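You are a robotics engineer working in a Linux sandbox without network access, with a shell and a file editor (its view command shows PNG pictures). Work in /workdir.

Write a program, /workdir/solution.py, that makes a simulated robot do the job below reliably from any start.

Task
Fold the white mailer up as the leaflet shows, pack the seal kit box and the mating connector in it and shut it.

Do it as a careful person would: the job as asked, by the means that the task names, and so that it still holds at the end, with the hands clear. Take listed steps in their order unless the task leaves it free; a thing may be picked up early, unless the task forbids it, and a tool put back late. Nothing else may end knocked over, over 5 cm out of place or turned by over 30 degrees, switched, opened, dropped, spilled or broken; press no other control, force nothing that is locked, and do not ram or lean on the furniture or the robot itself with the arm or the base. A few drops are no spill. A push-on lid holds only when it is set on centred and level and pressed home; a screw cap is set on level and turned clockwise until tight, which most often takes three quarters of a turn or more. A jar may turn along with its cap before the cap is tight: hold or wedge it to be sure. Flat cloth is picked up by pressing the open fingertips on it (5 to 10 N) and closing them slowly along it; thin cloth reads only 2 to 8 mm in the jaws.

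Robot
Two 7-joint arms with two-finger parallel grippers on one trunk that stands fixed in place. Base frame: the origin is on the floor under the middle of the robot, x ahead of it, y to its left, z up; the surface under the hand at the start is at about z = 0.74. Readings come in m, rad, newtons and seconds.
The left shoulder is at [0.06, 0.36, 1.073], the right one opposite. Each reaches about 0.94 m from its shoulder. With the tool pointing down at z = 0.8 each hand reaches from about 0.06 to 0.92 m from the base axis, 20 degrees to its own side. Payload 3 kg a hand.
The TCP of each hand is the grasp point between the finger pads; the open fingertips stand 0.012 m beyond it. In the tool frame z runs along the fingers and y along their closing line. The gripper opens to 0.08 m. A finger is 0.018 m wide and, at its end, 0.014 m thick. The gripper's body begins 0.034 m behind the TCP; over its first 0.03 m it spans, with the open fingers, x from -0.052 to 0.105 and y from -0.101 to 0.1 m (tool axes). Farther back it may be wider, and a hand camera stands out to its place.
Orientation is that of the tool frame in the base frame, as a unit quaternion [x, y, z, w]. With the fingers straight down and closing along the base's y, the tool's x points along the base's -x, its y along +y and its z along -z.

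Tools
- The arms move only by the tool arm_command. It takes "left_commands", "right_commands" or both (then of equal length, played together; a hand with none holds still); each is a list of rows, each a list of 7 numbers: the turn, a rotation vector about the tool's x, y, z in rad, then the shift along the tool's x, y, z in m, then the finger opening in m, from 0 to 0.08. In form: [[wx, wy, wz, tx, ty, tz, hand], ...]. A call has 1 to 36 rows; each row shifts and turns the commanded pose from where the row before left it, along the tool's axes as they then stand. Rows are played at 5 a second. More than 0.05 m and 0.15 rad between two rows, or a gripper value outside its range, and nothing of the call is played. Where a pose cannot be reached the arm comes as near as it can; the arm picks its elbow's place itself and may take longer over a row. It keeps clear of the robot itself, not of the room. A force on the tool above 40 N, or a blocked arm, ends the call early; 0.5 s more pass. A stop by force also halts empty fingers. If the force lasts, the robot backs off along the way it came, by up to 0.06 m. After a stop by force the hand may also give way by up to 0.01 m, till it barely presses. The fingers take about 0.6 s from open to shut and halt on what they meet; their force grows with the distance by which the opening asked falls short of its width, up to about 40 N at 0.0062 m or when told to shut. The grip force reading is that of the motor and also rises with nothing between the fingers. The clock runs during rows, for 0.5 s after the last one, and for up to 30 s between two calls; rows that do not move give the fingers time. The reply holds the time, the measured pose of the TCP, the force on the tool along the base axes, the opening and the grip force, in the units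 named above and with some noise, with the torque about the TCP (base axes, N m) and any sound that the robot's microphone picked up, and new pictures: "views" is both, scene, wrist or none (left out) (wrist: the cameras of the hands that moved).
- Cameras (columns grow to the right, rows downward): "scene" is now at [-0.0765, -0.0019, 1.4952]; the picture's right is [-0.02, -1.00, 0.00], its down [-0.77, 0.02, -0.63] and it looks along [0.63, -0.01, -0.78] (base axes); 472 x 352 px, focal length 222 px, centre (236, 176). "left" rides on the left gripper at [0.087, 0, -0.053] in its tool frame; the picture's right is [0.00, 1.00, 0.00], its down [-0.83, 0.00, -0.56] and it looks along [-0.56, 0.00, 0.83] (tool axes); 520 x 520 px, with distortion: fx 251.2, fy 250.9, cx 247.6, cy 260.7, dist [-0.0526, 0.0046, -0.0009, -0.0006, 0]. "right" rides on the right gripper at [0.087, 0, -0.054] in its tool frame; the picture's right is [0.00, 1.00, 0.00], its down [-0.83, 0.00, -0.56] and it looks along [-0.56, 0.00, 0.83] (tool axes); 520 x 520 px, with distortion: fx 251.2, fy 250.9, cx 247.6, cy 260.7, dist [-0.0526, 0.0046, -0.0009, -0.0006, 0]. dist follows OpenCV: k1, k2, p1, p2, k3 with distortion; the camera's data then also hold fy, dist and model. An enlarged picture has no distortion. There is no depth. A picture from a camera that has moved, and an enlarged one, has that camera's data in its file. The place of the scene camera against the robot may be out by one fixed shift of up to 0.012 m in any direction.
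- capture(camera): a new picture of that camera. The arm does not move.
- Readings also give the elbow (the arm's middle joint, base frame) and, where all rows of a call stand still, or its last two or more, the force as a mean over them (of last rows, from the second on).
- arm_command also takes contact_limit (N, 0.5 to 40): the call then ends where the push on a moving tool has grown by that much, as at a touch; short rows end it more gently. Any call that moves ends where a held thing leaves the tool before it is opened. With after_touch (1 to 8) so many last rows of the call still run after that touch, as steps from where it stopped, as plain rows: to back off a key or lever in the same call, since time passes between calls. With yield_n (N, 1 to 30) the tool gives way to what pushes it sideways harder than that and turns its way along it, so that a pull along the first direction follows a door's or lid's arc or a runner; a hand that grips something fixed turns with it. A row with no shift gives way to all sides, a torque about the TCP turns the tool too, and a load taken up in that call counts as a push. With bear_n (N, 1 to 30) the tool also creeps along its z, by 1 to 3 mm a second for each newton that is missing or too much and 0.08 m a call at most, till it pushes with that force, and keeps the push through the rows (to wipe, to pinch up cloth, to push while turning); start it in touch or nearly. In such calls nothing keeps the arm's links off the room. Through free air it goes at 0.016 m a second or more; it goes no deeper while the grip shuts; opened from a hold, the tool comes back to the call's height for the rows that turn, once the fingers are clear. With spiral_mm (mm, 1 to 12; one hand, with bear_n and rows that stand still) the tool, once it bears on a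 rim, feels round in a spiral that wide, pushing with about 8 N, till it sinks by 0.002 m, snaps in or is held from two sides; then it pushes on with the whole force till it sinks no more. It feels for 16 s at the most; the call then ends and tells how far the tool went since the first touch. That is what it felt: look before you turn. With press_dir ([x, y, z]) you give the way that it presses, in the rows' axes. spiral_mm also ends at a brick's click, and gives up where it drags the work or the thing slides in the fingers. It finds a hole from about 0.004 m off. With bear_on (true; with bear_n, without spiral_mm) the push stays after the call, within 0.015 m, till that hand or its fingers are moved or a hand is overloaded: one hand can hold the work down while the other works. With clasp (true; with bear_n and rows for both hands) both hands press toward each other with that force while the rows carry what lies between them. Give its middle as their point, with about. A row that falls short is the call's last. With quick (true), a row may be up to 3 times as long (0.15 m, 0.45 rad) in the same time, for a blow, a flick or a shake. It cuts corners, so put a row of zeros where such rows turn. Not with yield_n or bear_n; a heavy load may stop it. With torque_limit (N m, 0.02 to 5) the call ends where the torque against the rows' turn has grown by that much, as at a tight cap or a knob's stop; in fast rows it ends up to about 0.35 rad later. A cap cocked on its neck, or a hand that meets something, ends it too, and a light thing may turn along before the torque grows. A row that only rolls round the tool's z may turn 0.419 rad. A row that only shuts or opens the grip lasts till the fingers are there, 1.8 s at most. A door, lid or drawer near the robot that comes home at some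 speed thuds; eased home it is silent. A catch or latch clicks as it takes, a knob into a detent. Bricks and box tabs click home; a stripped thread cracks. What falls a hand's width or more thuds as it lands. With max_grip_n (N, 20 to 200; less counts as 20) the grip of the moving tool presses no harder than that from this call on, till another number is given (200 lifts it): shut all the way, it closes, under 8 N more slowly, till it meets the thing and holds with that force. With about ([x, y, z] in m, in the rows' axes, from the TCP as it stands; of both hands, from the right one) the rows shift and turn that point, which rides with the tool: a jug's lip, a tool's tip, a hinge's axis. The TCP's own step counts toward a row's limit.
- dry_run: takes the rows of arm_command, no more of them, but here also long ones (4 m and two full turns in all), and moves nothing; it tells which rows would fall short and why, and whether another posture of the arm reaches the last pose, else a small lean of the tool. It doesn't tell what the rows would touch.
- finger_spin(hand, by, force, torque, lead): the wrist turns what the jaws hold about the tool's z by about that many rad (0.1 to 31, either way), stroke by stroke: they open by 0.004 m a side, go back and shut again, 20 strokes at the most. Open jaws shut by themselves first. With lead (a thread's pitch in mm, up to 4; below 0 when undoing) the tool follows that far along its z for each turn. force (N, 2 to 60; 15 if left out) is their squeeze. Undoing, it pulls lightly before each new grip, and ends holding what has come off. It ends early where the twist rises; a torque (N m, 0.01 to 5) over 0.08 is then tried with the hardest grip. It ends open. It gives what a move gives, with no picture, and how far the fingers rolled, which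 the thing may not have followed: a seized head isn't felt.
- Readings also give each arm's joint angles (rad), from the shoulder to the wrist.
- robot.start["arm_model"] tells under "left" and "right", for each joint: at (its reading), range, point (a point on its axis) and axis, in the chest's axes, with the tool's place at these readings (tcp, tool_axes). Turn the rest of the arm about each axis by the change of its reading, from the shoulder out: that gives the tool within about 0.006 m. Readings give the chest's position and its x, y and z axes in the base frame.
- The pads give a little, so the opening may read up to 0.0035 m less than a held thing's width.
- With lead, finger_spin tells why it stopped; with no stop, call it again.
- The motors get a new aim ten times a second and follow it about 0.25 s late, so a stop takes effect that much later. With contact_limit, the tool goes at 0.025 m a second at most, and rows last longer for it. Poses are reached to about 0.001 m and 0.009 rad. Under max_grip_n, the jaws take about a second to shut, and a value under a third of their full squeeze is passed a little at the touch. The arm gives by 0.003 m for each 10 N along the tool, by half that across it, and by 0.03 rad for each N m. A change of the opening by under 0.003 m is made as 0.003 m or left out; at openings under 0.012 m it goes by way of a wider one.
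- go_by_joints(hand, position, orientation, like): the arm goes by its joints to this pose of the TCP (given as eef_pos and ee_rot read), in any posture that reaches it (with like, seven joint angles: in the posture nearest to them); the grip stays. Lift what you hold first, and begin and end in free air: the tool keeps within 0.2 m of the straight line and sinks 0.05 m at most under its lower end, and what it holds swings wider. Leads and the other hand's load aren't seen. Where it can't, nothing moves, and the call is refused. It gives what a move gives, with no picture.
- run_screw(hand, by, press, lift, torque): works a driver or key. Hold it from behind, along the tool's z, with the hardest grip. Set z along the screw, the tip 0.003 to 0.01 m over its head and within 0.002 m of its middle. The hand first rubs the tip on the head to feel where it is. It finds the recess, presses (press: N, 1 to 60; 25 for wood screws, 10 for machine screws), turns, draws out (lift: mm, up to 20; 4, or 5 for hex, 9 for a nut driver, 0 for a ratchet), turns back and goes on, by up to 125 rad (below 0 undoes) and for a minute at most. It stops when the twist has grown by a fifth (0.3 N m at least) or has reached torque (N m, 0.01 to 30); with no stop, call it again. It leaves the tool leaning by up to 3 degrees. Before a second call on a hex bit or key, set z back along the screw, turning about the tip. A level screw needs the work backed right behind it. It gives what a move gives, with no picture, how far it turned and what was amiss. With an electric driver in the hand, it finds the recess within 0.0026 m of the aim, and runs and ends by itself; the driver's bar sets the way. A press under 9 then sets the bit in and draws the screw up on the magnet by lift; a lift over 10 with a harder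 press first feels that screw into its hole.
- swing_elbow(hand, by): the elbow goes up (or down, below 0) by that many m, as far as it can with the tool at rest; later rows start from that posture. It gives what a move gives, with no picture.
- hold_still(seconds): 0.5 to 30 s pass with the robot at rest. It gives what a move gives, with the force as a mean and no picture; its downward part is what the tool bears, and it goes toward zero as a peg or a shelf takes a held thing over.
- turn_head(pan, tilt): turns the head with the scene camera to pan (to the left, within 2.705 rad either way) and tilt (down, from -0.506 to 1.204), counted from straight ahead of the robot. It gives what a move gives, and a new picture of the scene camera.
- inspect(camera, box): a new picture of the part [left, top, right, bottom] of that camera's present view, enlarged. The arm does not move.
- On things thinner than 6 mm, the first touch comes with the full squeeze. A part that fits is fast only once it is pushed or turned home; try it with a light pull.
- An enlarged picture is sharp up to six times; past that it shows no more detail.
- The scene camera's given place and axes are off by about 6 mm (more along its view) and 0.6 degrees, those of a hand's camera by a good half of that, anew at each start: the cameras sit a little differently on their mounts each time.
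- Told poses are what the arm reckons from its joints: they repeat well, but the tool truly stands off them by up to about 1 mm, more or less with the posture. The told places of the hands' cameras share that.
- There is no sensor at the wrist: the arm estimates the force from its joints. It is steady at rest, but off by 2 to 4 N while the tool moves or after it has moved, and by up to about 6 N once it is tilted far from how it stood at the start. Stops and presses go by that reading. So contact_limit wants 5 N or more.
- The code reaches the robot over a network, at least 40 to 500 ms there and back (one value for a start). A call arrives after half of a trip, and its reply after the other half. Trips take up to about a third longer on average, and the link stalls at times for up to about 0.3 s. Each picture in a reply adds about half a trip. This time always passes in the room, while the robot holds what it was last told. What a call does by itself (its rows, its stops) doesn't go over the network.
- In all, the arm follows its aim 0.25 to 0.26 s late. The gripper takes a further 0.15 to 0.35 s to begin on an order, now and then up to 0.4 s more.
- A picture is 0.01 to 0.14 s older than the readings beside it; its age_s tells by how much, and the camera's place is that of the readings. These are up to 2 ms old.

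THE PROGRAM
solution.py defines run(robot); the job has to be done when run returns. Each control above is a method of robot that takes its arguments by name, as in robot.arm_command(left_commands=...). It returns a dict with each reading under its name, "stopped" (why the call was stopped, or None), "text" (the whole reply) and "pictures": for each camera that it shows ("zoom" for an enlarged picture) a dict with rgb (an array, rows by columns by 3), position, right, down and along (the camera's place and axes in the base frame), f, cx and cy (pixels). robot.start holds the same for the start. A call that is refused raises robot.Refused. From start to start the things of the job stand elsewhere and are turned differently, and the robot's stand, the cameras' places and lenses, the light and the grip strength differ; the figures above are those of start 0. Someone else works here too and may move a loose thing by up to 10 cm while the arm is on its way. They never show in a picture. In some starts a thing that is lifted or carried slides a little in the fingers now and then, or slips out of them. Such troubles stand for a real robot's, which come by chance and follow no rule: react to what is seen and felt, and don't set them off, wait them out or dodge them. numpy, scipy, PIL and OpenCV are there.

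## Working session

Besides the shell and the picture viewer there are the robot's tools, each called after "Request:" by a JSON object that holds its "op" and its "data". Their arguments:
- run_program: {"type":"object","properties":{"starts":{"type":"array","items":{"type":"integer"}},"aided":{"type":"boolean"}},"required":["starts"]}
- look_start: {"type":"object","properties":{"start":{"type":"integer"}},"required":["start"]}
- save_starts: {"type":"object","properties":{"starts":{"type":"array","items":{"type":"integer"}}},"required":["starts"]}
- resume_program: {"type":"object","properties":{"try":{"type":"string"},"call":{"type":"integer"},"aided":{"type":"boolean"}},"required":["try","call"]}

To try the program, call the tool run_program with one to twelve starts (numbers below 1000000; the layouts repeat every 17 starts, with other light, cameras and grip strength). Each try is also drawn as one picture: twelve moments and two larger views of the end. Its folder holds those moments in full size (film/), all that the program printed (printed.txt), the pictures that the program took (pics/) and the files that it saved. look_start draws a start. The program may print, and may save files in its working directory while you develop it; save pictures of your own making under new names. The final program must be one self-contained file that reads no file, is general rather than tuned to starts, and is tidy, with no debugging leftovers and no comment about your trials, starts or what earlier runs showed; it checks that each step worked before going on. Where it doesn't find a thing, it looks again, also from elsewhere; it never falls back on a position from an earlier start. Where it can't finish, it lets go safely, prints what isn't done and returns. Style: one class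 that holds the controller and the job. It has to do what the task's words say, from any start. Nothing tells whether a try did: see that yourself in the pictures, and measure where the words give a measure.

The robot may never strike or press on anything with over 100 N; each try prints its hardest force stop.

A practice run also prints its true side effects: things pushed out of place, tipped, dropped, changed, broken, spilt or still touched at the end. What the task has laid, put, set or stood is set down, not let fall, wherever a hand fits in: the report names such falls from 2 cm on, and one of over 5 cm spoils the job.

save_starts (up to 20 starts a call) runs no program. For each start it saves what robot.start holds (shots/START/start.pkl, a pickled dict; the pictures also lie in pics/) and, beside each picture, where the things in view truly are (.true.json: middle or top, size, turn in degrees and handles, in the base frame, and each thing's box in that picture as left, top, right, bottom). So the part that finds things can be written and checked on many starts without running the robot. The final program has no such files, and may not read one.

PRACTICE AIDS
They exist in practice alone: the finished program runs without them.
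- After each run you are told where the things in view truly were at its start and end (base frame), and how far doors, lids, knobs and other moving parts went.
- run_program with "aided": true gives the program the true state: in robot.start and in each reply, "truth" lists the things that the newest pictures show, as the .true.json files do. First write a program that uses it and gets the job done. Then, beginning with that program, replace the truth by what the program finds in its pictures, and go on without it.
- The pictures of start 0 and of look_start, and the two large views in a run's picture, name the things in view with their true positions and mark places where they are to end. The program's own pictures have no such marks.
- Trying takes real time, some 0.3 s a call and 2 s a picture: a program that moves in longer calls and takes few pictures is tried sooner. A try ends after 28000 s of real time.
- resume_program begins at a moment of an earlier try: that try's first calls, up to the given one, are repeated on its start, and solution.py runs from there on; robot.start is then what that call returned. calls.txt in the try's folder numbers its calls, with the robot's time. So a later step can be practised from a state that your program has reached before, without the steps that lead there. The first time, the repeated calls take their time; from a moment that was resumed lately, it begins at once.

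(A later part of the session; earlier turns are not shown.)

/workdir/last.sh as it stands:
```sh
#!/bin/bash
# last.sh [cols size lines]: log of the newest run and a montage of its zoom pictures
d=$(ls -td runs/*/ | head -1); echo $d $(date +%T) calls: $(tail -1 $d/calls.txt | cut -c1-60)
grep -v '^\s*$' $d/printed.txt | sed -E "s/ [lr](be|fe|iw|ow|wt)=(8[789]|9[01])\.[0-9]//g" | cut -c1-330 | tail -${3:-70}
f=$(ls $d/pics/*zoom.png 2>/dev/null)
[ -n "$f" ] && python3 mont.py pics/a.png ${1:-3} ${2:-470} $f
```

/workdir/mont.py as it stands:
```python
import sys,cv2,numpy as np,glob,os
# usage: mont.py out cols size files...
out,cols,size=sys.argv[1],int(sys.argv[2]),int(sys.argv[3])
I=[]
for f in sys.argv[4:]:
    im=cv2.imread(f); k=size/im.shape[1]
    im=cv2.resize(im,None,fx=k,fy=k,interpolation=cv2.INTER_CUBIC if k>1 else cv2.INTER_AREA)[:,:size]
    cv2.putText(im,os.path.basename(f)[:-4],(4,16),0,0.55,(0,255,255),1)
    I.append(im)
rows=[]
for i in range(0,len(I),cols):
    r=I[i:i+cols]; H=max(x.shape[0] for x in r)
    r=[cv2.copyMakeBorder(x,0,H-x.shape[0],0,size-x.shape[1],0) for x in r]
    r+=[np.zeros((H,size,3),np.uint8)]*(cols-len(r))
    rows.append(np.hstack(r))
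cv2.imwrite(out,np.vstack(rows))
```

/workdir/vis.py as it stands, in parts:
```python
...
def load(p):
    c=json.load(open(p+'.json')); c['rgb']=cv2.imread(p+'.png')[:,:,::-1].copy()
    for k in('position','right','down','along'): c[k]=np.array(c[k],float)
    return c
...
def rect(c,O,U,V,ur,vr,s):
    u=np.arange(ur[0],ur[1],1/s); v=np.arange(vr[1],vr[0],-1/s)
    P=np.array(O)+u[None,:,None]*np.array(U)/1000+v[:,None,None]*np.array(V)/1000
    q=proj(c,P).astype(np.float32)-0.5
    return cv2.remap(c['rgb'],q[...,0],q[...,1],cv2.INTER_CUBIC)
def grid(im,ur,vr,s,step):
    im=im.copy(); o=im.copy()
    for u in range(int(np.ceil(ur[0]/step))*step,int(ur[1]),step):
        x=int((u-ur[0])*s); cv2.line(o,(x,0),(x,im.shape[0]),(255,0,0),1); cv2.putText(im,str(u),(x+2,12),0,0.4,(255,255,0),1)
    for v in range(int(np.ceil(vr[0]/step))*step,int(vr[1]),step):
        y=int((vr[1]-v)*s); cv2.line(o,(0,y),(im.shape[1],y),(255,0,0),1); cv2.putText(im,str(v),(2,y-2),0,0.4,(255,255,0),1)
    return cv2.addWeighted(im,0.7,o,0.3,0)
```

```bash
cd /workdir && ./last.sh 4 380 70
```

```text
runs/052_start12/ 20:39:32 calls: 247 793.9 s inspect
    q [ 0.33  0.39  0.12  2.44 -0.82  0.18  1.24] [ 0.12 -0.14 -0.22  2.59  0.67  0.86 -0.59]
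[661] carry l: e=[-0.4  0.2 -0. ] F=[0 1 1] g=9.6 | bw=89.4 fw=89.4 llw=100.4 tf=67.5 off(20,-10,-85)
    q [-0.28  0.84  0.78  1.98 -0.74  0.54 -0.55] [ 0.12 -0.14 -0.22  2.59  0.67  0.86 -0.59]
[666] leave l: e=[-0.7 -0.2 -0. ] F=[0 1 2] g=80.0 | bw=89.4 fw=89.4 llw=99.0 rlw=97.8 tf=67.5 off(-0,0,0)
    q [-0.44  0.74  0.97  1.88 -0.59  0.78 -0.7 ] [ 0.12 -0.14 -0.22  2.59  0.67  0.86 -0.59]
    q [-1.55  0.28  1.91  2.54  0.79  0.53  1.33] [ 0.12 -0.14 -0.22  2.59  0.67  0.86 -0.59]
    peek fw=89.4 llw=99.0 rlw=97.8 tf=67.5 off(0,-0,0)
[678] lower l: e=[-1.1 -0.8 -0.2] F=[-1  2  3] g=39.8 | bw=90.1 fw=89.4 llw=98.9 lid=5.3 rlw=97.8 tf=83.0 off(-0,0,0)
    peek bw=90.1 fw=89.4 llw=98.9 lid=5.2 rlw=97.8 tf=82.9 off(-0,0,0)
[680] lower l: e=[-1.2 -0.   0.8] F=[-2  1  4] g=40.0 | bw=91.2 fw=89.5 llw=98.9 lid=15.2 rlw=97.8 tf=90.4 off(-1,-5,1) z=2 tilt=1
    peek bw=91.2 fw=89.5 llw=98.9 lid=15.2 rlw=97.8 tf=90.4 off(-1,-5,1) z=2 tilt=1
[682] lower l: e=[-1.   0.1  0.3] F=[0 2 3] g=40.0 | bw=91.2 fw=89.5 llw=98.9 lid=25.6 rlw=97.8 tf=90.4 off(-1,-5,1) z=2 tilt=2
    peek bw=91.2 fw=89.5 llw=98.9 lid=25.5 rlw=97.8 tf=90.4 off(-1,-5,1) z=2 tilt=2
[686] brace r: e=[ 0.8 -0.2 -0.2] F=[-1 -1  0] g=79.8 | bw=91.2 fw=89.5 llw=98.8 lid=22.5 rlw=97.8 tf=89.9 off(-1,-6,1)
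    peek bw=91.2 fw=89.5 llw=98.8 lid=22.5 rlw=97.8 tf=89.9 off(-1,-6,1)
[688] enter l: e=[-0.7  0.2  0. ] F=[-2  0  1] g=39.8 r: e=[0.3 0.5 0.7] F=[0 1 0] g=79.9 | bw=91.2 fw=89.5 llw=98.8 lid=34.4 rlw=97.8 tf=103.9 off(-1,-7,-0)
    peek bw=91.2 fw=89.5 llw=98.8 lid=34.4 rlw=97.8 tf=103.8 off(-1,-7,-0)
[691] enter l: e=[-0.9 -1.1  0.5] F=[ 0 -2  2] g=40.0 r: e=[0.4 0.7 0.2] F=[-1  3  0] g=79.7 | bw=91.2 fw=89.5 llw=98.8 lid=46.5 rlw=97.8 tf=114.1 off(-1,-3,0)
    peek bw=91.2 fw=89.5 llw=98.8 lid=46.5 rlw=97.8 tf=114.0 off(-1,-3,0)
[692] enter l: e=[-1.5 -1.   0.1] F=[-1 -1  0] g=40.0 r: e=[0.  0.8 0.8] F=[-1  3  1] g=79.7 | bw=91.2 fw=89.5 llw=98.8 lid=51.8 rlw=97.8 tf=115.2 off(-2,0,0)
    peek bw=91.2 fw=89.5 llw=98.8 lid=51.8 rlw=97.8 tf=115.2 off(-2,0,0)
[694] enter l: e=[-1.3 -0.5 -0.2] F=[-1 -1  0] g=40.0 r: e=[-0.   0.5  0.8] F=[0 3 1] g=79.7 | bw=91.2 fw=89.5 llw=98.8 lid=56.3 rlw=97.8 tf=115.1 off(-2,0,0)
    peek bw=91.2 fw=89.5 llw=98.8 lid=56.3 rlw=97.8 tf=115.0 off(-2,0,0)
[695] enter l: e=[-1.  -0.7 -0.2] F=[-1 -1 -3] g=40.0 r: e=[-0.9  0.6  1.6] F=[0 2 3] g=79.9 | bw=91.2 fw=89.5 llw=98.8 lid=62.8 rlw=97.8 tf=109.4 off(-2,-1,0)
    peek bw=91.2 fw=89.5 llw=98.8 lid=62.9 rlw=97.8 tf=109.3 off(-2,-1,0)
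[698] off l: e=[-0.6  0.   0.4] F=[-1  1 -1] g=40.0 | bw=91.2 fw=89.4 llw=98.8 lid=63.9 rlw=97.8 tf=105.8 off(-1,-2,-0)
    peek bw=91.2 fw=89.4 llw=98.8 lid=63.9 rlw=97.8 tf=105.8 off(-1,-2,-0)
[700] down r: e=[ 0.5 -0.1 -0. ] F=[1 1 0] g=79.8 | bw=91.2 fw=89.4 llw=98.8 lid=81.2 rlw=97.8 tf=97.4 off(-1,-5,0)
    peek bw=91.2 fw=89.4 llw=98.8 lid=81.2 rlw=97.8 tf=97.4 off(-1,-5,0)
[702] home 0 r: e=[-0.4  0.4  1.1] F=[0 0 0] g=79.8 | bw=91.2 fw=89.2 llw=98.7 lid=87.9 rlw=97.8 tf=91.7 off(-2,-6,-0)
    peek bw=91.2 fw=89.2 llw=98.7 lid=87.9 rlw=97.8 tf=91.7 off(-2,-6,-0)
[703] home 3 r: e=[-0.   0.1  0.5] F=[ 2  0 -1] g=79.8 | bw=91.1 fw=89.2 llw=98.7 lid=91.0 rlw=97.8 tf=88.6 off(-2,-6,-0)
    peek bw=91.1 fw=89.2 llw=98.7 lid=91.0 rlw=97.8 tf=88.6 off(-2,-6,-0)
[705] home 6 r: e=[-0.4  0.1  2.4] F=[2 0 4] g=79.8 | bw=91.2 fw=89.2 llw=98.7 lid=91.4 rlw=97.8 tf=88.2 off(-2,-7,0)
    peek bw=91.2 fw=89.2 llw=98.7 lid=91.4 rlw=97.8 tf=88.2 off(-2,-7,0)
[732] free r: e=[ 0.4  0.3 -0.3] F=[-1  0 -2] g=79.8 | bw=91.1 fw=89.2 llw=98.7 lid=91.4 rlw=97.8 tf=88.2 off(-2,-7,0)
    peek bw=91.1 fw=89.2 llw=98.7 lid=91.4 rlw=97.8 tf=88.2 off(-2,-7,0)
    peek bw=91.1 fw=89.2 llw=98.7 lid=91.4 rlw=97.8 tf=88.2 off(-2,-7,0)
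    peek bw=91.1 fw=89.2 llw=98.7 lid=91.4 rlw=97.8 tf=88.2 off(-2,-7,0)
    q [-2.14 -0.65  2.22  2.45  1.96  1.86  0.4 ] [ 0.94  0.14 -0.5   2.38  0.39  0.61  0.03]
```

View /workdir/pics/a.png

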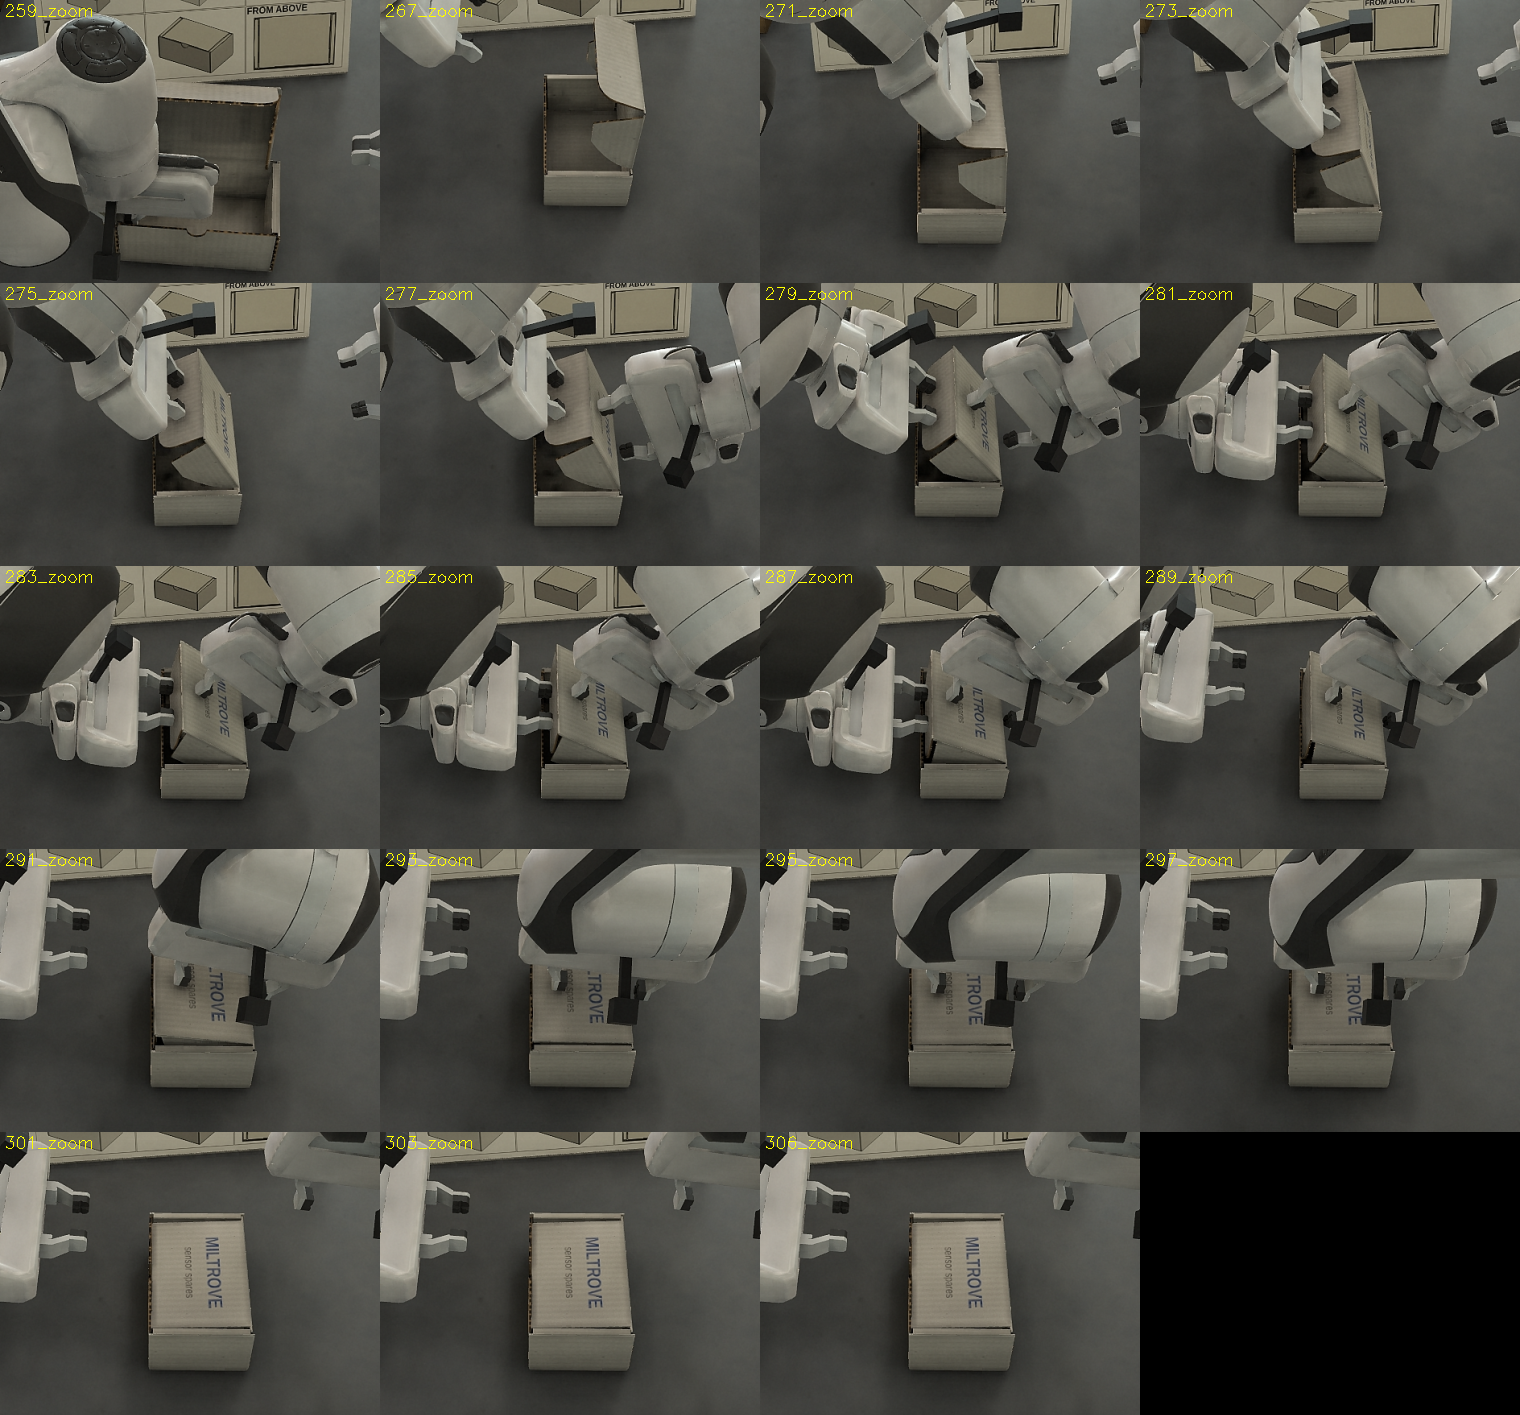

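```bash
cd /workdir && ls runs/025_start12 runs/052_start12 dev; for r in 018 025 028 029 032 039 040 044 050; do echo "== $r"; f=$(ls runs/${r}_start12/*.py 2>/dev/null | head -1); [ -n "$f" ] && sed -n '/^def steps/,$p' $f; done
```

```text
dev:
core.py
e1.py
e2.py
e3.py
e4.py
e5.py
e6.py
e7.py
e8.py
go.py
lib0.py
model.py
steps.py

runs/025_start12:
calls.txt
film
film.png
pics
printed.txt
solution.py

runs/052_start12:
calls.txt
film
film.png
pics
printed.txt
solution.py
== 018
def steps(j):
    j.choose(1)
    j.drag_to(rigid(turn('z', 180), (450, 80, TABLE)))
    j.front_wall()
def run(robot): main(Job(robot), steps)
== 025
def steps(j):
    j.choose(1); j.locate()
    held = j.front_wall()
    j.carry(j.first, held, rigid(turn('z', -90), (430, 20, TABLE)))
    j.move({j.first: [40, None, None, shift(0, -10, 70) @ held]}, tag='free')
    j.peek((0, 50, 30), 70)
    j.locate()
    j.back_wall()
def run(robot): main(Job(robot), steps)
== 028
def steps(j):
    j.choose(1); j.locate()
    j.box = rigid(turn('z', -90), (430, 21, TABLE))
    j.back_wall()
def run(robot): main(Job(robot), steps)
== 029
def steps(j):
    j.choose(1); j.locate()
    j.box = rigid(turn('z', -90), (430, 21, TABLE))
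    A, B = j.first, j.second
    j.move({B: [shift(0, 0, 0) @ place(tool(180, 50, 0), (220, 60, 160))]}, 150, 40)
    j.take_front_wall(A)
    j.carry(A, j.wall_grip(), rigid(turn('z', -90), (520, 20, TABLE)))
    j.peek((50, 0, 40), 70)
    j.ear(B, 1); j.ear(B, -1)
    j.peek((70, 0, 40), 45)
    j.side_wall(A, B)
def run(robot): main(Job(robot), steps)
== 032
def steps(j):
    j.choose(1); j.locate()
    j.box = rigid(turn('z', -90), (520, 20, TABLE))
    A, B = j.first, j.second
    j.gap[A] = 0
    j.crease_ear(B, 1, 58)
    j.crease_ear(B, -1, 58)
    j.raise_back_wall(B)
    j.side_wall(A, B)
def run(robot): main(Job(robot), steps)
== 039
def steps(j):
    j.choose(1); j.locate()
    j.box = rigid(turn('z', -90), (520, 20, TABLE))
    A, B = j.first, j.second
    j.gap[A] = 0; j.gap[B] = 10
    hand = B
    def say(): print('      z=%.1f grip=%.0f' % (j.local(j.pose(hand))[2, 3] - 12, j.last[hand + '_grip_force']))
    for g in (7, 0, 11, 0, 11):
        j.move({hand: [g, None, None, None, None, None, None]}, 30, tag='gap %d' % g, strict=False, bear_n=20); say()
    j.peek((80, 0, 60), 20)
    j.aim[hand] = j.pose(hand)
    j.move({hand: [30, None, None, None]}, tag='open', strict=False)
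    j.move({hand: [shift(0, 0, 60) @ jaws((80, 27), (90, 27))[0]]}, tag='free', strict=False)
    j.move({hand: [shift(120, 0, 80) @ jaws((80, 27), (90, 27))[0]]}, tag='free')
    j.peek((70, 0, 60), 45)
def run(robot): main(Job(robot), steps)
== 040
def steps(j):
    j.choose(1); j.locate()
    j.box = rigid(turn('z', -90), (520, 20, TABLE))
    j.gap['left'] = 0
    j.move({'left': [j.wall_grip(), 40, None, None, shift(0, 0, 60) @ j.wall_grip(), shift(-120, 0, 100) @ j.wall_grip()]}, 120, tag='let go')
    j.choose(-1); j.box = j.box @ np.diag([-1., 1, 1, 1])
    A, B = j.first, j.second
    j.take_front_wall(A, 88); j.joints()
    j.ears(B, 88); j.joints()
    j.side_wall(A, B); j.joints()
    j.move({B: [shift(120, 0, 30) @ j.local(j.aim[B])]})
    j.peek((0, 0, 80), 70)
def run(robot): main(Job(robot), steps)
== 044
def steps(j):
    j.choose(-1); j.locate()
    j.box = rigid(turn('z', -90), (520, 20, TABLE)) @ np.diag([-1., 1, 1, 1])
    A, B = j.first, j.second
    j.gap[A] = 0
    j.move({A: [j.wall_grip()]})
    j.tuck(B); j.joints()
    j.wing(B); j.joints()
    j.let_go(A, (-130, -40, 110))
    j.swap(); A, B = j.first, j.second
    j.take_side_wall(A); j.joints()
    j.wing(B); j.joints()
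    j.move({B: [(place(tool(180, 30, -90), (500, -260, TABLE + 200)), 80)]}, 150, 40, frame=WORLD); j.joints()
    j.carry(A, j.side_grip(), rigid(turn('z', -172), (510, 0, TABLE))); j.joints()
    j.let_go(A, (0, -110, 110))
    j.move({A: [place(tool(180, 30, 90), (500, 200, TABLE + 240))]}, 150, 40, frame=WORLD); j.joints()
    j.peek(); j.locate()
    j.shut(B, A); j.joints()
def run(robot): main(Job(robot), steps)
== 050
def steps(j):
    j.choose(-1); j.locate()
    j.box = rigid(turn('z', -90), (520, 20, TABLE)) @ np.diag([-1., 1, 1, 1])
    A, B = j.first, j.second
    j.gap[A] = 0
    j.move({A: [j.wall_grip()]})
    j.let_go(A, (-130, -40, 110)); j.joints()
    j.swap(); A, B = j.first, j.second
    j.take_side_wall(A); j.joints(); j.peek()
    j.wing(B); j.joints()
    j.move({B: [(place(tool(120, 30, -90), (480, -380, TABLE + 200)), 40)]}, 150, 40, frame=WORLD); j.joints()
    j.carry(A, j.side_path()[-1], rigid(turn('z', -5), (540, 20, TABLE))); j.joints()
    j.leave_side_wall(A); j.joints()
    j.move({A: [place(tool(230), (-140, -20, 240)), place(tool(180, 30, 90), (-20, 190, 240))]}, 150, 40); j.joints()
    j.peek(); j.locate()
    j.shut(A, B); j.joints()
def run(robot): main(Job(robot), steps)
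```

```bash
cd /workdir && cat dev/model.py; cat vis.py; cat t.py | head -60
```

```text
"""Offline geometry: blank kinematics, hand boxes, clearances, simple IK."""
import sys, pickle, numpy as np, cv2
sys.path.insert(0, '/workdir/dev')
from core import *
def _panels():
    P = {'base': (None, None, None, [(-88.2, -54), (88.2, -54), (88.2, 54), (-88.2, 54)]),
         'fw': ('base', (0, -54), (0, -1), [(-85, -54), (85, -54), (85, -118.5), (-85, -118.5)]),
         'bw': ('base', (0, 54), (0, 1), [(-85, 54), (85, 54), (85, 119), (-85, 119)]),
         'lid': ('bw', (0, 119), (0, 1), [(-77.3, 119), (77.3, 119), (77.3, 223.7), (-77.3, 223.7)]),
         'tf': ('lid', (0, 223.7), (0, 1), [(-72, 223.7), (72, 223.7), (72, 259), (66, 275), (50, 281.3), (-50, 281.3), (-66, 275), (-72, 259)])}
    ear = [(85, 116.5), (109.5, 114.5), (134.3, 100.3), (134.3, 60), (130, 56.5), (85, 56.5)]
    wing = [(77, 121.5), (86, 123), (95, 127), (110, 139), (120, 151), (131.5, 166.5), (131.5, 197), (77, 216.5)]
    for k, s in (('l', -1), ('r', 1)):
        m = lambda pts, t=1: [(s * x, t * y) for x, y in pts]
        P[k + 'fe'] = ('fw', (85 * s, 0), (s, 0), m(ear, -1))
        P[k + 'be'] = ('bw', (85 * s, 0), (s, 0), m(ear))
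        P[k + 'lw'] = ('lid', (77 * s, 0), (s, 0), m(wing))
        P[k + 'ow'] = ('base', (88.2 * s, 0), (s, 0), m([(88.2, -55.3), (153.3, -55.3), (153.3, 55.3), (88.2, 55.3)]))
        P[k + 'wt'] = (k + 'ow', (153.3 * s, 0), (s, 0), m([(153.3, -53), (160, -53), (160, 53), (153.3, 53)]))
        P[k + 'iw'] = (k + 'wt', (160 * s, 0), (s, 0), m([(160, -51.5), (222.3, -48.2), (222.3, 48.2), (160, 51.5)]))
    return P
PANELS = _panels()
def frames(ang):
    F = {}
    for k, (par, p, u, poly) in PANELS.items():
        if par is None: F[k] = shift(0, 0, 1.5); continue
        R = Rotation.from_rotvec(np.radians(ang.get(k, 0)) * np.array([u[1], -u[0], 0.])).as_matrix()
        p = np.array([*p, 0.]); F[k] = F[par] @ rigid(R, p - R @ p)
    return F
def _samples(poly, step=3):
    poly = np.array(poly, float); pts = []
    for a, b in zip(poly, np.roll(poly, -1, 0)):
        pts += list(np.linspace(a, b, int(np.linalg.norm(b - a) / 2) + 2))
    for x in np.arange(poly[:, 0].min(), poly[:, 0].max(), step * 2):
        for y in np.arange(poly[:, 1].min(), poly[:, 1].max(), step * 2):
            if cv2.pointPolygonTest(poly.astype(np.float32), (float(x), float(y)), False) > 0: pts.append((x, y))
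    return np.c_[np.array(pts), np.zeros(len(pts))]
SAMPLES = {k: _samples(v[3]) for k, v in PANELS.items()}
def cloud(ang):
    F = frames(ang)
    return {k: apply(F[k], SAMPLES[k]) for k in PANELS}
def boxes(gap):
    g = gap / 2; B = {}
    for n, s in (('+', 1), ('-', -1)):
        for nm, a, b, z0, z1 in (('tip', 0, 14.3, -5.5, 12), ('mid', 3, 21, -16, -5.5), ('root', 3, 26, -34, -16)):
            ys = sorted((s * (g + a), s * (g + b))); B[nm + n] = ((-9, ys[0], z0), (9, ys[1], z1))
    B.update(body=((-20, -100, -107), (20, 100, -34)), blk=((-52, -15, -80), (-20, 15, -43)), cam=((72, -15, -82), (108, 15, -48)),
             brk=((20, -6, -95), (72, 6, -58)), wrist=((-42, -42, -260), (42, 42, -107)))
    return list(B), np.array([v[0] for v in B.values()], float), np.array([v[1] for v in B.values()], float)
def sdist(P, lo, hi):
    d = np.maximum(lo[:, None] - P[None], P[None] - hi[:, None])
    return np.linalg.norm(np.maximum(d, 0), axis=2) + np.minimum(d.max(2), 0)
def corners(lo, hi):
    return np.array([[[(l, h)[i][0], (l, h)[j][1], (l, h)[k][2]] for i in (0, 1) for j in (0, 1) for k in (0, 1)] for l, h in zip(lo, hi)])
def hand_points(T, gap):
    n, lo, hi = boxes(gap); pts = []
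    for l, h in zip(lo, hi):
        g = [np.linspace(l[i], h[i], int((h[i] - l[i]) / 12) + 2) for i in range(3)]
        Q = np.stack(np.meshgrid(*g), -1).reshape(-1, 3); pts.append(Q[((Q == l) | (Q == h)).any(1)])
    return apply(T, np.vstack(pts))
def clear(T, gap, C, limit=12):
    """[(distance, hand part, thing)] for everything nearer than limit."""
    n, lo, hi = boxes(gap); inv = np.linalg.inv(T); out = []
    for k, P in C.items():
        d = sdist(apply(inv, P), lo, hi).min(1) - (0 if k == 'other' else 1.5)
        out += [(round(float(x), 1), nm, k) for x, nm in zip(d, n) if x < limit]
    z = apply(T, corners(lo, hi).reshape(-1, 3))[:, 2].reshape(-1, 8).min(1)
    out += [(round(float(x), 1), nm, 'table') for x, nm in zip(z, n) if x < limit]
    return sorted(out)
def show(tag, T, gap, ang, other=None, limit=10):
    C = cloud(ang)
    if other is not None: C['other'] = hand_points(*other)
    seen = set(); out = []
    for d, nm, k in clear(T, gap, C, limit):
        key = (nm if nm[-1] not in '+-' else nm[-1], k)
        if key not in seen: seen.add(key); out.append(f'{nm}/{k}={d}')
    print(tag, ' '.join(out))
START = pickle.load(open('/workdir/shots/12/start.pkl', 'rb'))
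ARM = START['arm_model']
def fk(h, q):
    m = ARM[h]; T = np.eye(4); pts, axes = [], []
    for p, a, d in zip(1000 * np.array(m['point']) + (0, 0, 1073), np.array(m['axis']), np.array(q) - m['at']):
        pts.append(apply(T, p)); axes.append(T[:3, :3] @ a)
        R = Rotation.from_rotvec(a / np.linalg.norm(a) * d).as_matrix(); T = T @ rigid(R, p - R @ p)
    return T @ rigid(np.array(m['tool_axes']).T, 1000 * np.array(m['tcp']) + (0, 0, 1073)), np.array(pts), np.array(axes)
def ik(h, W, q):
    q = np.array(q, float); lo, hi = np.array(ARM[h]['range']).T
    for _ in range(150):
        T, p, a = fk(h, q)
        e = np.r_[(W[:3, 3] - T[:3, 3]) / 300, Rotation.from_matrix(W[:3, :3] @ T[:3, :3].T).as_rotvec()]
        if np.linalg.norm(e) < 1e-3: break
        J = np.vstack([np.cross(a, T[:3, 3] - p).T / 300, a.T])
        w = 1 / (1 + 0.02 / np.maximum(np.minimum(q - lo, hi - q), 0.01) ** 2); Jw = J * w
        dq = Jw.T @ np.linalg.solve(Jw @ J.T + 1e-4 * np.eye(6), e)
        q = np.clip(q + dq * min(1, 0.2 / np.abs(dq).max()), lo, hi)
    return q, float(np.linalg.norm(e)), p
import json,cv2,numpy as np
def load(p):
    c=json.load(open(p+'.json')); c['rgb']=cv2.imread(p+'.png')[:,:,::-1].copy()
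    for k in('position','right','down','along'): c[k]=np.array(c[k],float)
    return c
def proj(c,P):
    d=np.asarray(P,float)-c['position']
    z=d@c['along']; x=d@c['right']/z; y=d@c['down']/z
    if c.get('dist') is not None:
        k1,k2,p1,p2,k3=c['dist']; r2=x*x+y*y; g=1+k1*r2+k2*r2**2+k3*r2**3
        x,y=x*g+2*p1*x*y+p2*(r2+2*x*x),y*g+p1*(r2+2*y*y)+2*p2*x*y
    return np.stack([c['cx']+c['f']*x,c['cy']+c.get('fy',c['f'])*y],-1)
def rect(c,O,U,V,ur,vr,s):
    u=np.arange(ur[0],ur[1],1/s); v=np.arange(vr[1],vr[0],-1/s)
    P=np.array(O)+u[None,:,None]*np.array(U)/1000+v[:,None,None]*np.array(V)/1000
    q=proj(c,P).astype(np.float32)-0.5
    return cv2.remap(c['rgb'],q[...,0],q[...,1],cv2.INTER_CUBIC)
def grid(im,ur,vr,s,step):
    im=im.copy(); o=im.copy()
    for u in range(int(np.ceil(ur[0]/step))*step,int(ur[1]),step):
        x=int((u-ur[0])*s); cv2.line(o,(x,0),(x,im.shape[0]),(255,0,0),1); cv2.putText(im,str(u),(x+2,12),0,0.4,(255,255,0),1)
    for v in range(int(np.ceil(vr[0]/step))*step,int(vr[1]),step):
        y=int((vr[1]-v)*s); cv2.line(o,(0,y),(im.shape[1],y),(255,0,0),1); cv2.putText(im,str(v),(2,y-2),0,0.4,(255,255,0),1)
    return cv2.addWeighted(im,0.7,o,0.3,0)
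import sys; sys.path.insert(0,'dev')
from model import *
exec(open('dev/steps.py').read())
j=Job.__new__(Job)
box=dict(fw=89,bw=89.5,tf=68,llw=98,**{s+k:90 for s in 'lr' for k in('fe','be','ow','wt','iw')})
def between(A,B,t):
    return rigid(A[:3,:3]@Rotation.from_rotvec(t*Rotation.from_matrix(A[:3,:3].T@B[:3,:3]).as_rotvec()).as_matrix(),A[:3,3]*(1-t)+B[:3,3]*t)
P=j.side_path()
for k in range(3):
    for t in (0,.33,.66): show((k,t),between(P[k],P[k+1],t),80,dict(box,rlw=97),limit=15)
show('grip',P[-1],3,dict(box,rlw=97),limit=15)
for a in (0,60,90,120,140,163):
    l=np.interp(a, (0, 15, 60, 110, 165), (0, 8, 5, -2, -7))
    show(a,j.wing_pusher(a),0,dict(box,lid=l,rlw=a),other=(P[-1],3),limit=20)
```

```bash
cd /workdir && python3 - <<'E'
import json,glob,numpy as np
for s in range(17):
    T={}
    for f in glob.glob(f'shots/{s}/pics/*.true.json'):
        d=json.load(open(f)); 
        for t in (d if isinstance(d,list) else d.get('things',d)): T[t['name']]=t
    out=f'{s:2d} '
    for k,t in T.items():
        if k.startswith('white mailer ') : continue
        c=t.get('centre') or t.get('top')
        out+=f"| {k.split()[-1][:6]} ({c[0]*1000:.0f},{c[1]*1000:.0f},{t.get('yaw',0):.0f}) "
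    print(out)
print(json.dumps({k:T[k] for k in T if not k.startswith('white mailer ')},indent=0)[:1500].replace('\n',' '))
E
python3 mont.py pics/b.png 4 472 shots/{0,1,2,3,4,5,6,7,8,9,10,11,12,13,14,15}/pics/000_scene.png
```

```text
 0 | mailer (517,-47,-128) | box (654,233,-156) | connec (448,-303,51) 
 1 | mailer (403,-111,-113) | box (353,234,-49) | connec (379,-422,90) 
 2 | mailer (671,-142,45) | box (588,175,-178) | connec (491,-397,-58) 
 3 | mailer (384,-4,-117) | box (323,259,40) | connec (584,-399,-115) | leafle (830,-123,-103) 
 4 | mailer (644,-57,-144) | box (654,279,156) | connec (588,-332,102) 
 5 | mailer (663,-200,113) | box (565,202,138) | connec (495,-435,-69) 
 6 | mailer (380,-89,-73) | box (575,149,179) | connec (647,-219,-79) 
 7 | mailer (514,-11,47) | box (442,327,-87) | connec (481,-260,85) 
 8 | mailer (473,-89,-131) | box (631,180,18) | connec (483,-378,-103) | leafle (904,29,-79) 
 9 | mailer (559,-41,156) | box (507,239,-98) | connec (665,-336,25) 
10 | mailer (523,-175,-121) | box (505,56,97) | connec (571,-587,96) 
11 | mailer (502,3,41) | box (518,500,-76) | connec (619,-208,66) 
12 | mailer (430,-58,-157) | box (468,414,-141) | connec (389,-343,89) 
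13 | mailer (474,-81,52) | box (341,354,179) | connec (398,-351,-45) | leafle (843,-29,-94) 
14 | mailer (563,154,143) | box (540,385,-152) | connec (610,-215,144) 
15 | mailer (589,-96,-84) | box (460,204,83) | connec (658,-402,49) 
16 | mailer (495,-163,-99) | box (390,157,-41) | connec (532,-467,95) | leafle (892,-111,-89) 
{ "white mailer": { "name": "white mailer", "centre": [ 0.495, -0.163, 0.741 ], "size": [ 0.176, 0.108, 0.003 ], "yaw": -99.0, "tilt": 0, "foot_top_z": [ 0.74, 0.743 ], "box": [ -37, -28, 162, 93 ] }, "seal kit box": { "name": "seal kit box", "centre": [ 0.39, 0.157, 0.749 ], "size": [ 0.084, 0.048, 0.019 ], "yaw": -41.0, "tilt": 0, "foot_top_z": [ 0.74, 0.759 ] }, "mating connector": { "name": "mating connector", "centre": [ 0.532, -0.467, 0.75 ], "size": [ 0.02, 0.051, 0.021 ], "yaw": 95.0, "tilt": 0, "foot_top_z": [ 0.74, 0.761 ] }, "mailer leaflet": { "name": "mailer leaflet", "centre": [ 0.892, -0.111, 0.873 ], "size": [ 0.42, 0.193, 0.265 ], "yaw": -89.0, "tilt": 0, "foot_top_z": [ 0.74, 1.005 ], "box": [ -25, 260, 326, 448 ] } }
```

View /workdir/pics/b.png

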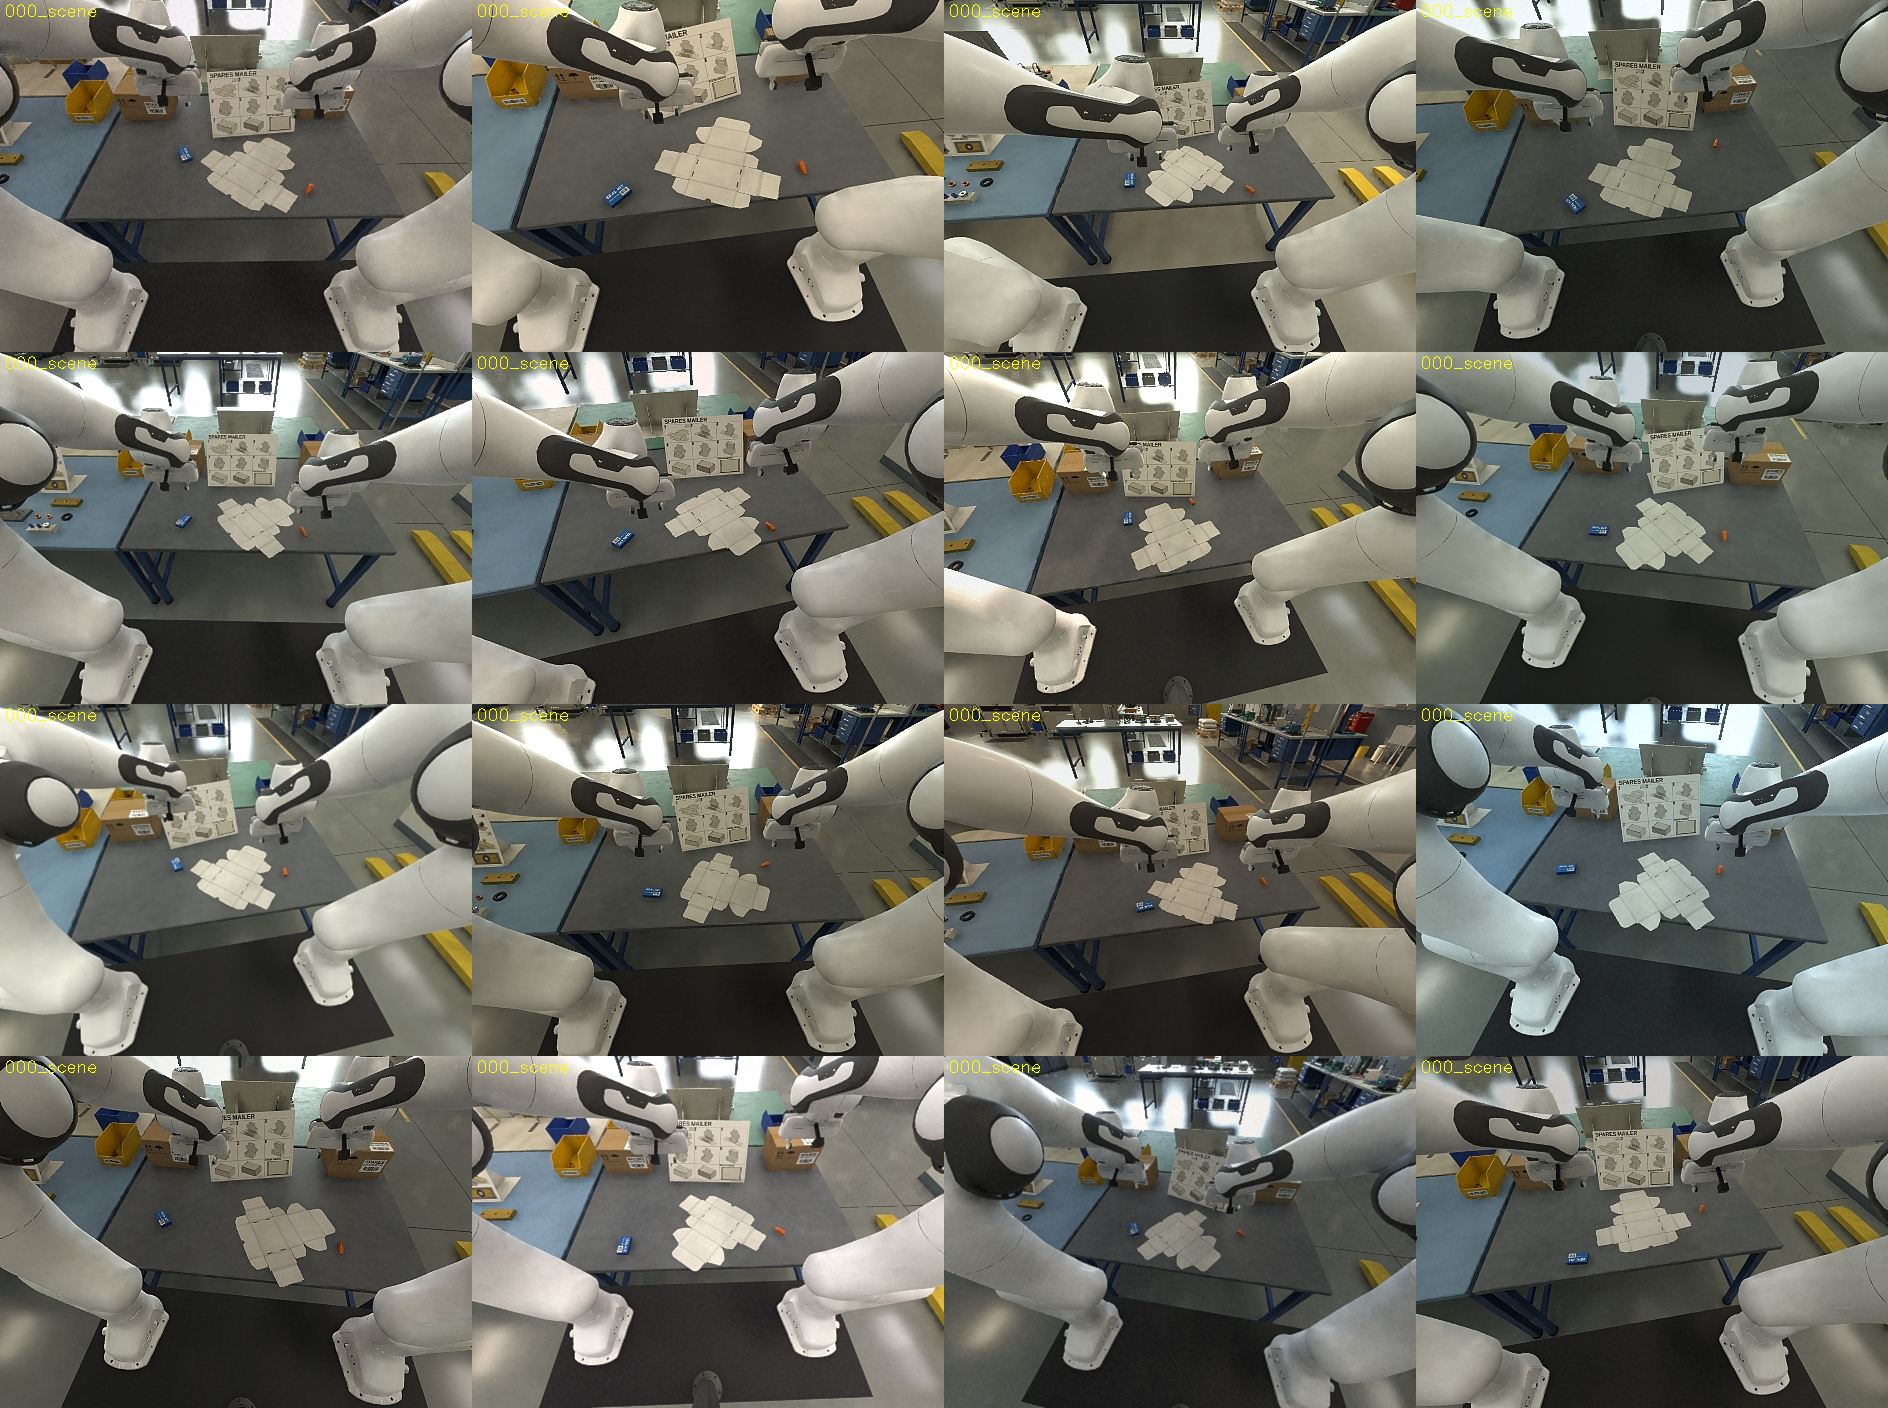

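```bash
cd /workdir && cat > t.py <<'E'
from vis import *
ims=[]
for s in range(17):
    c=load(f'shots/{s}/pics/000_scene')
    im=rect(c,(0,0,.74),(0,-1,0),(1,0,0),(-700,800),(150,1100),0.32)
    im=np.clip(im.astype(float)*1.3,0,255).astype(np.uint8)
    im=grid(im,(-700,800),(150,1100),0.32,200)
    cv2.putText(im,str(s),(220,290),0,0.7,(0,255,0),2)
    ims.append(im)
ims+= [ims[0]*0]*3
cv2.imwrite('pics/b.png',np.vstack([np.hstack(ims[i*4:i*4+4]) for i in range(5)])[:,:,::-1])
E
python3 t.py
```

```text
(no output)
```

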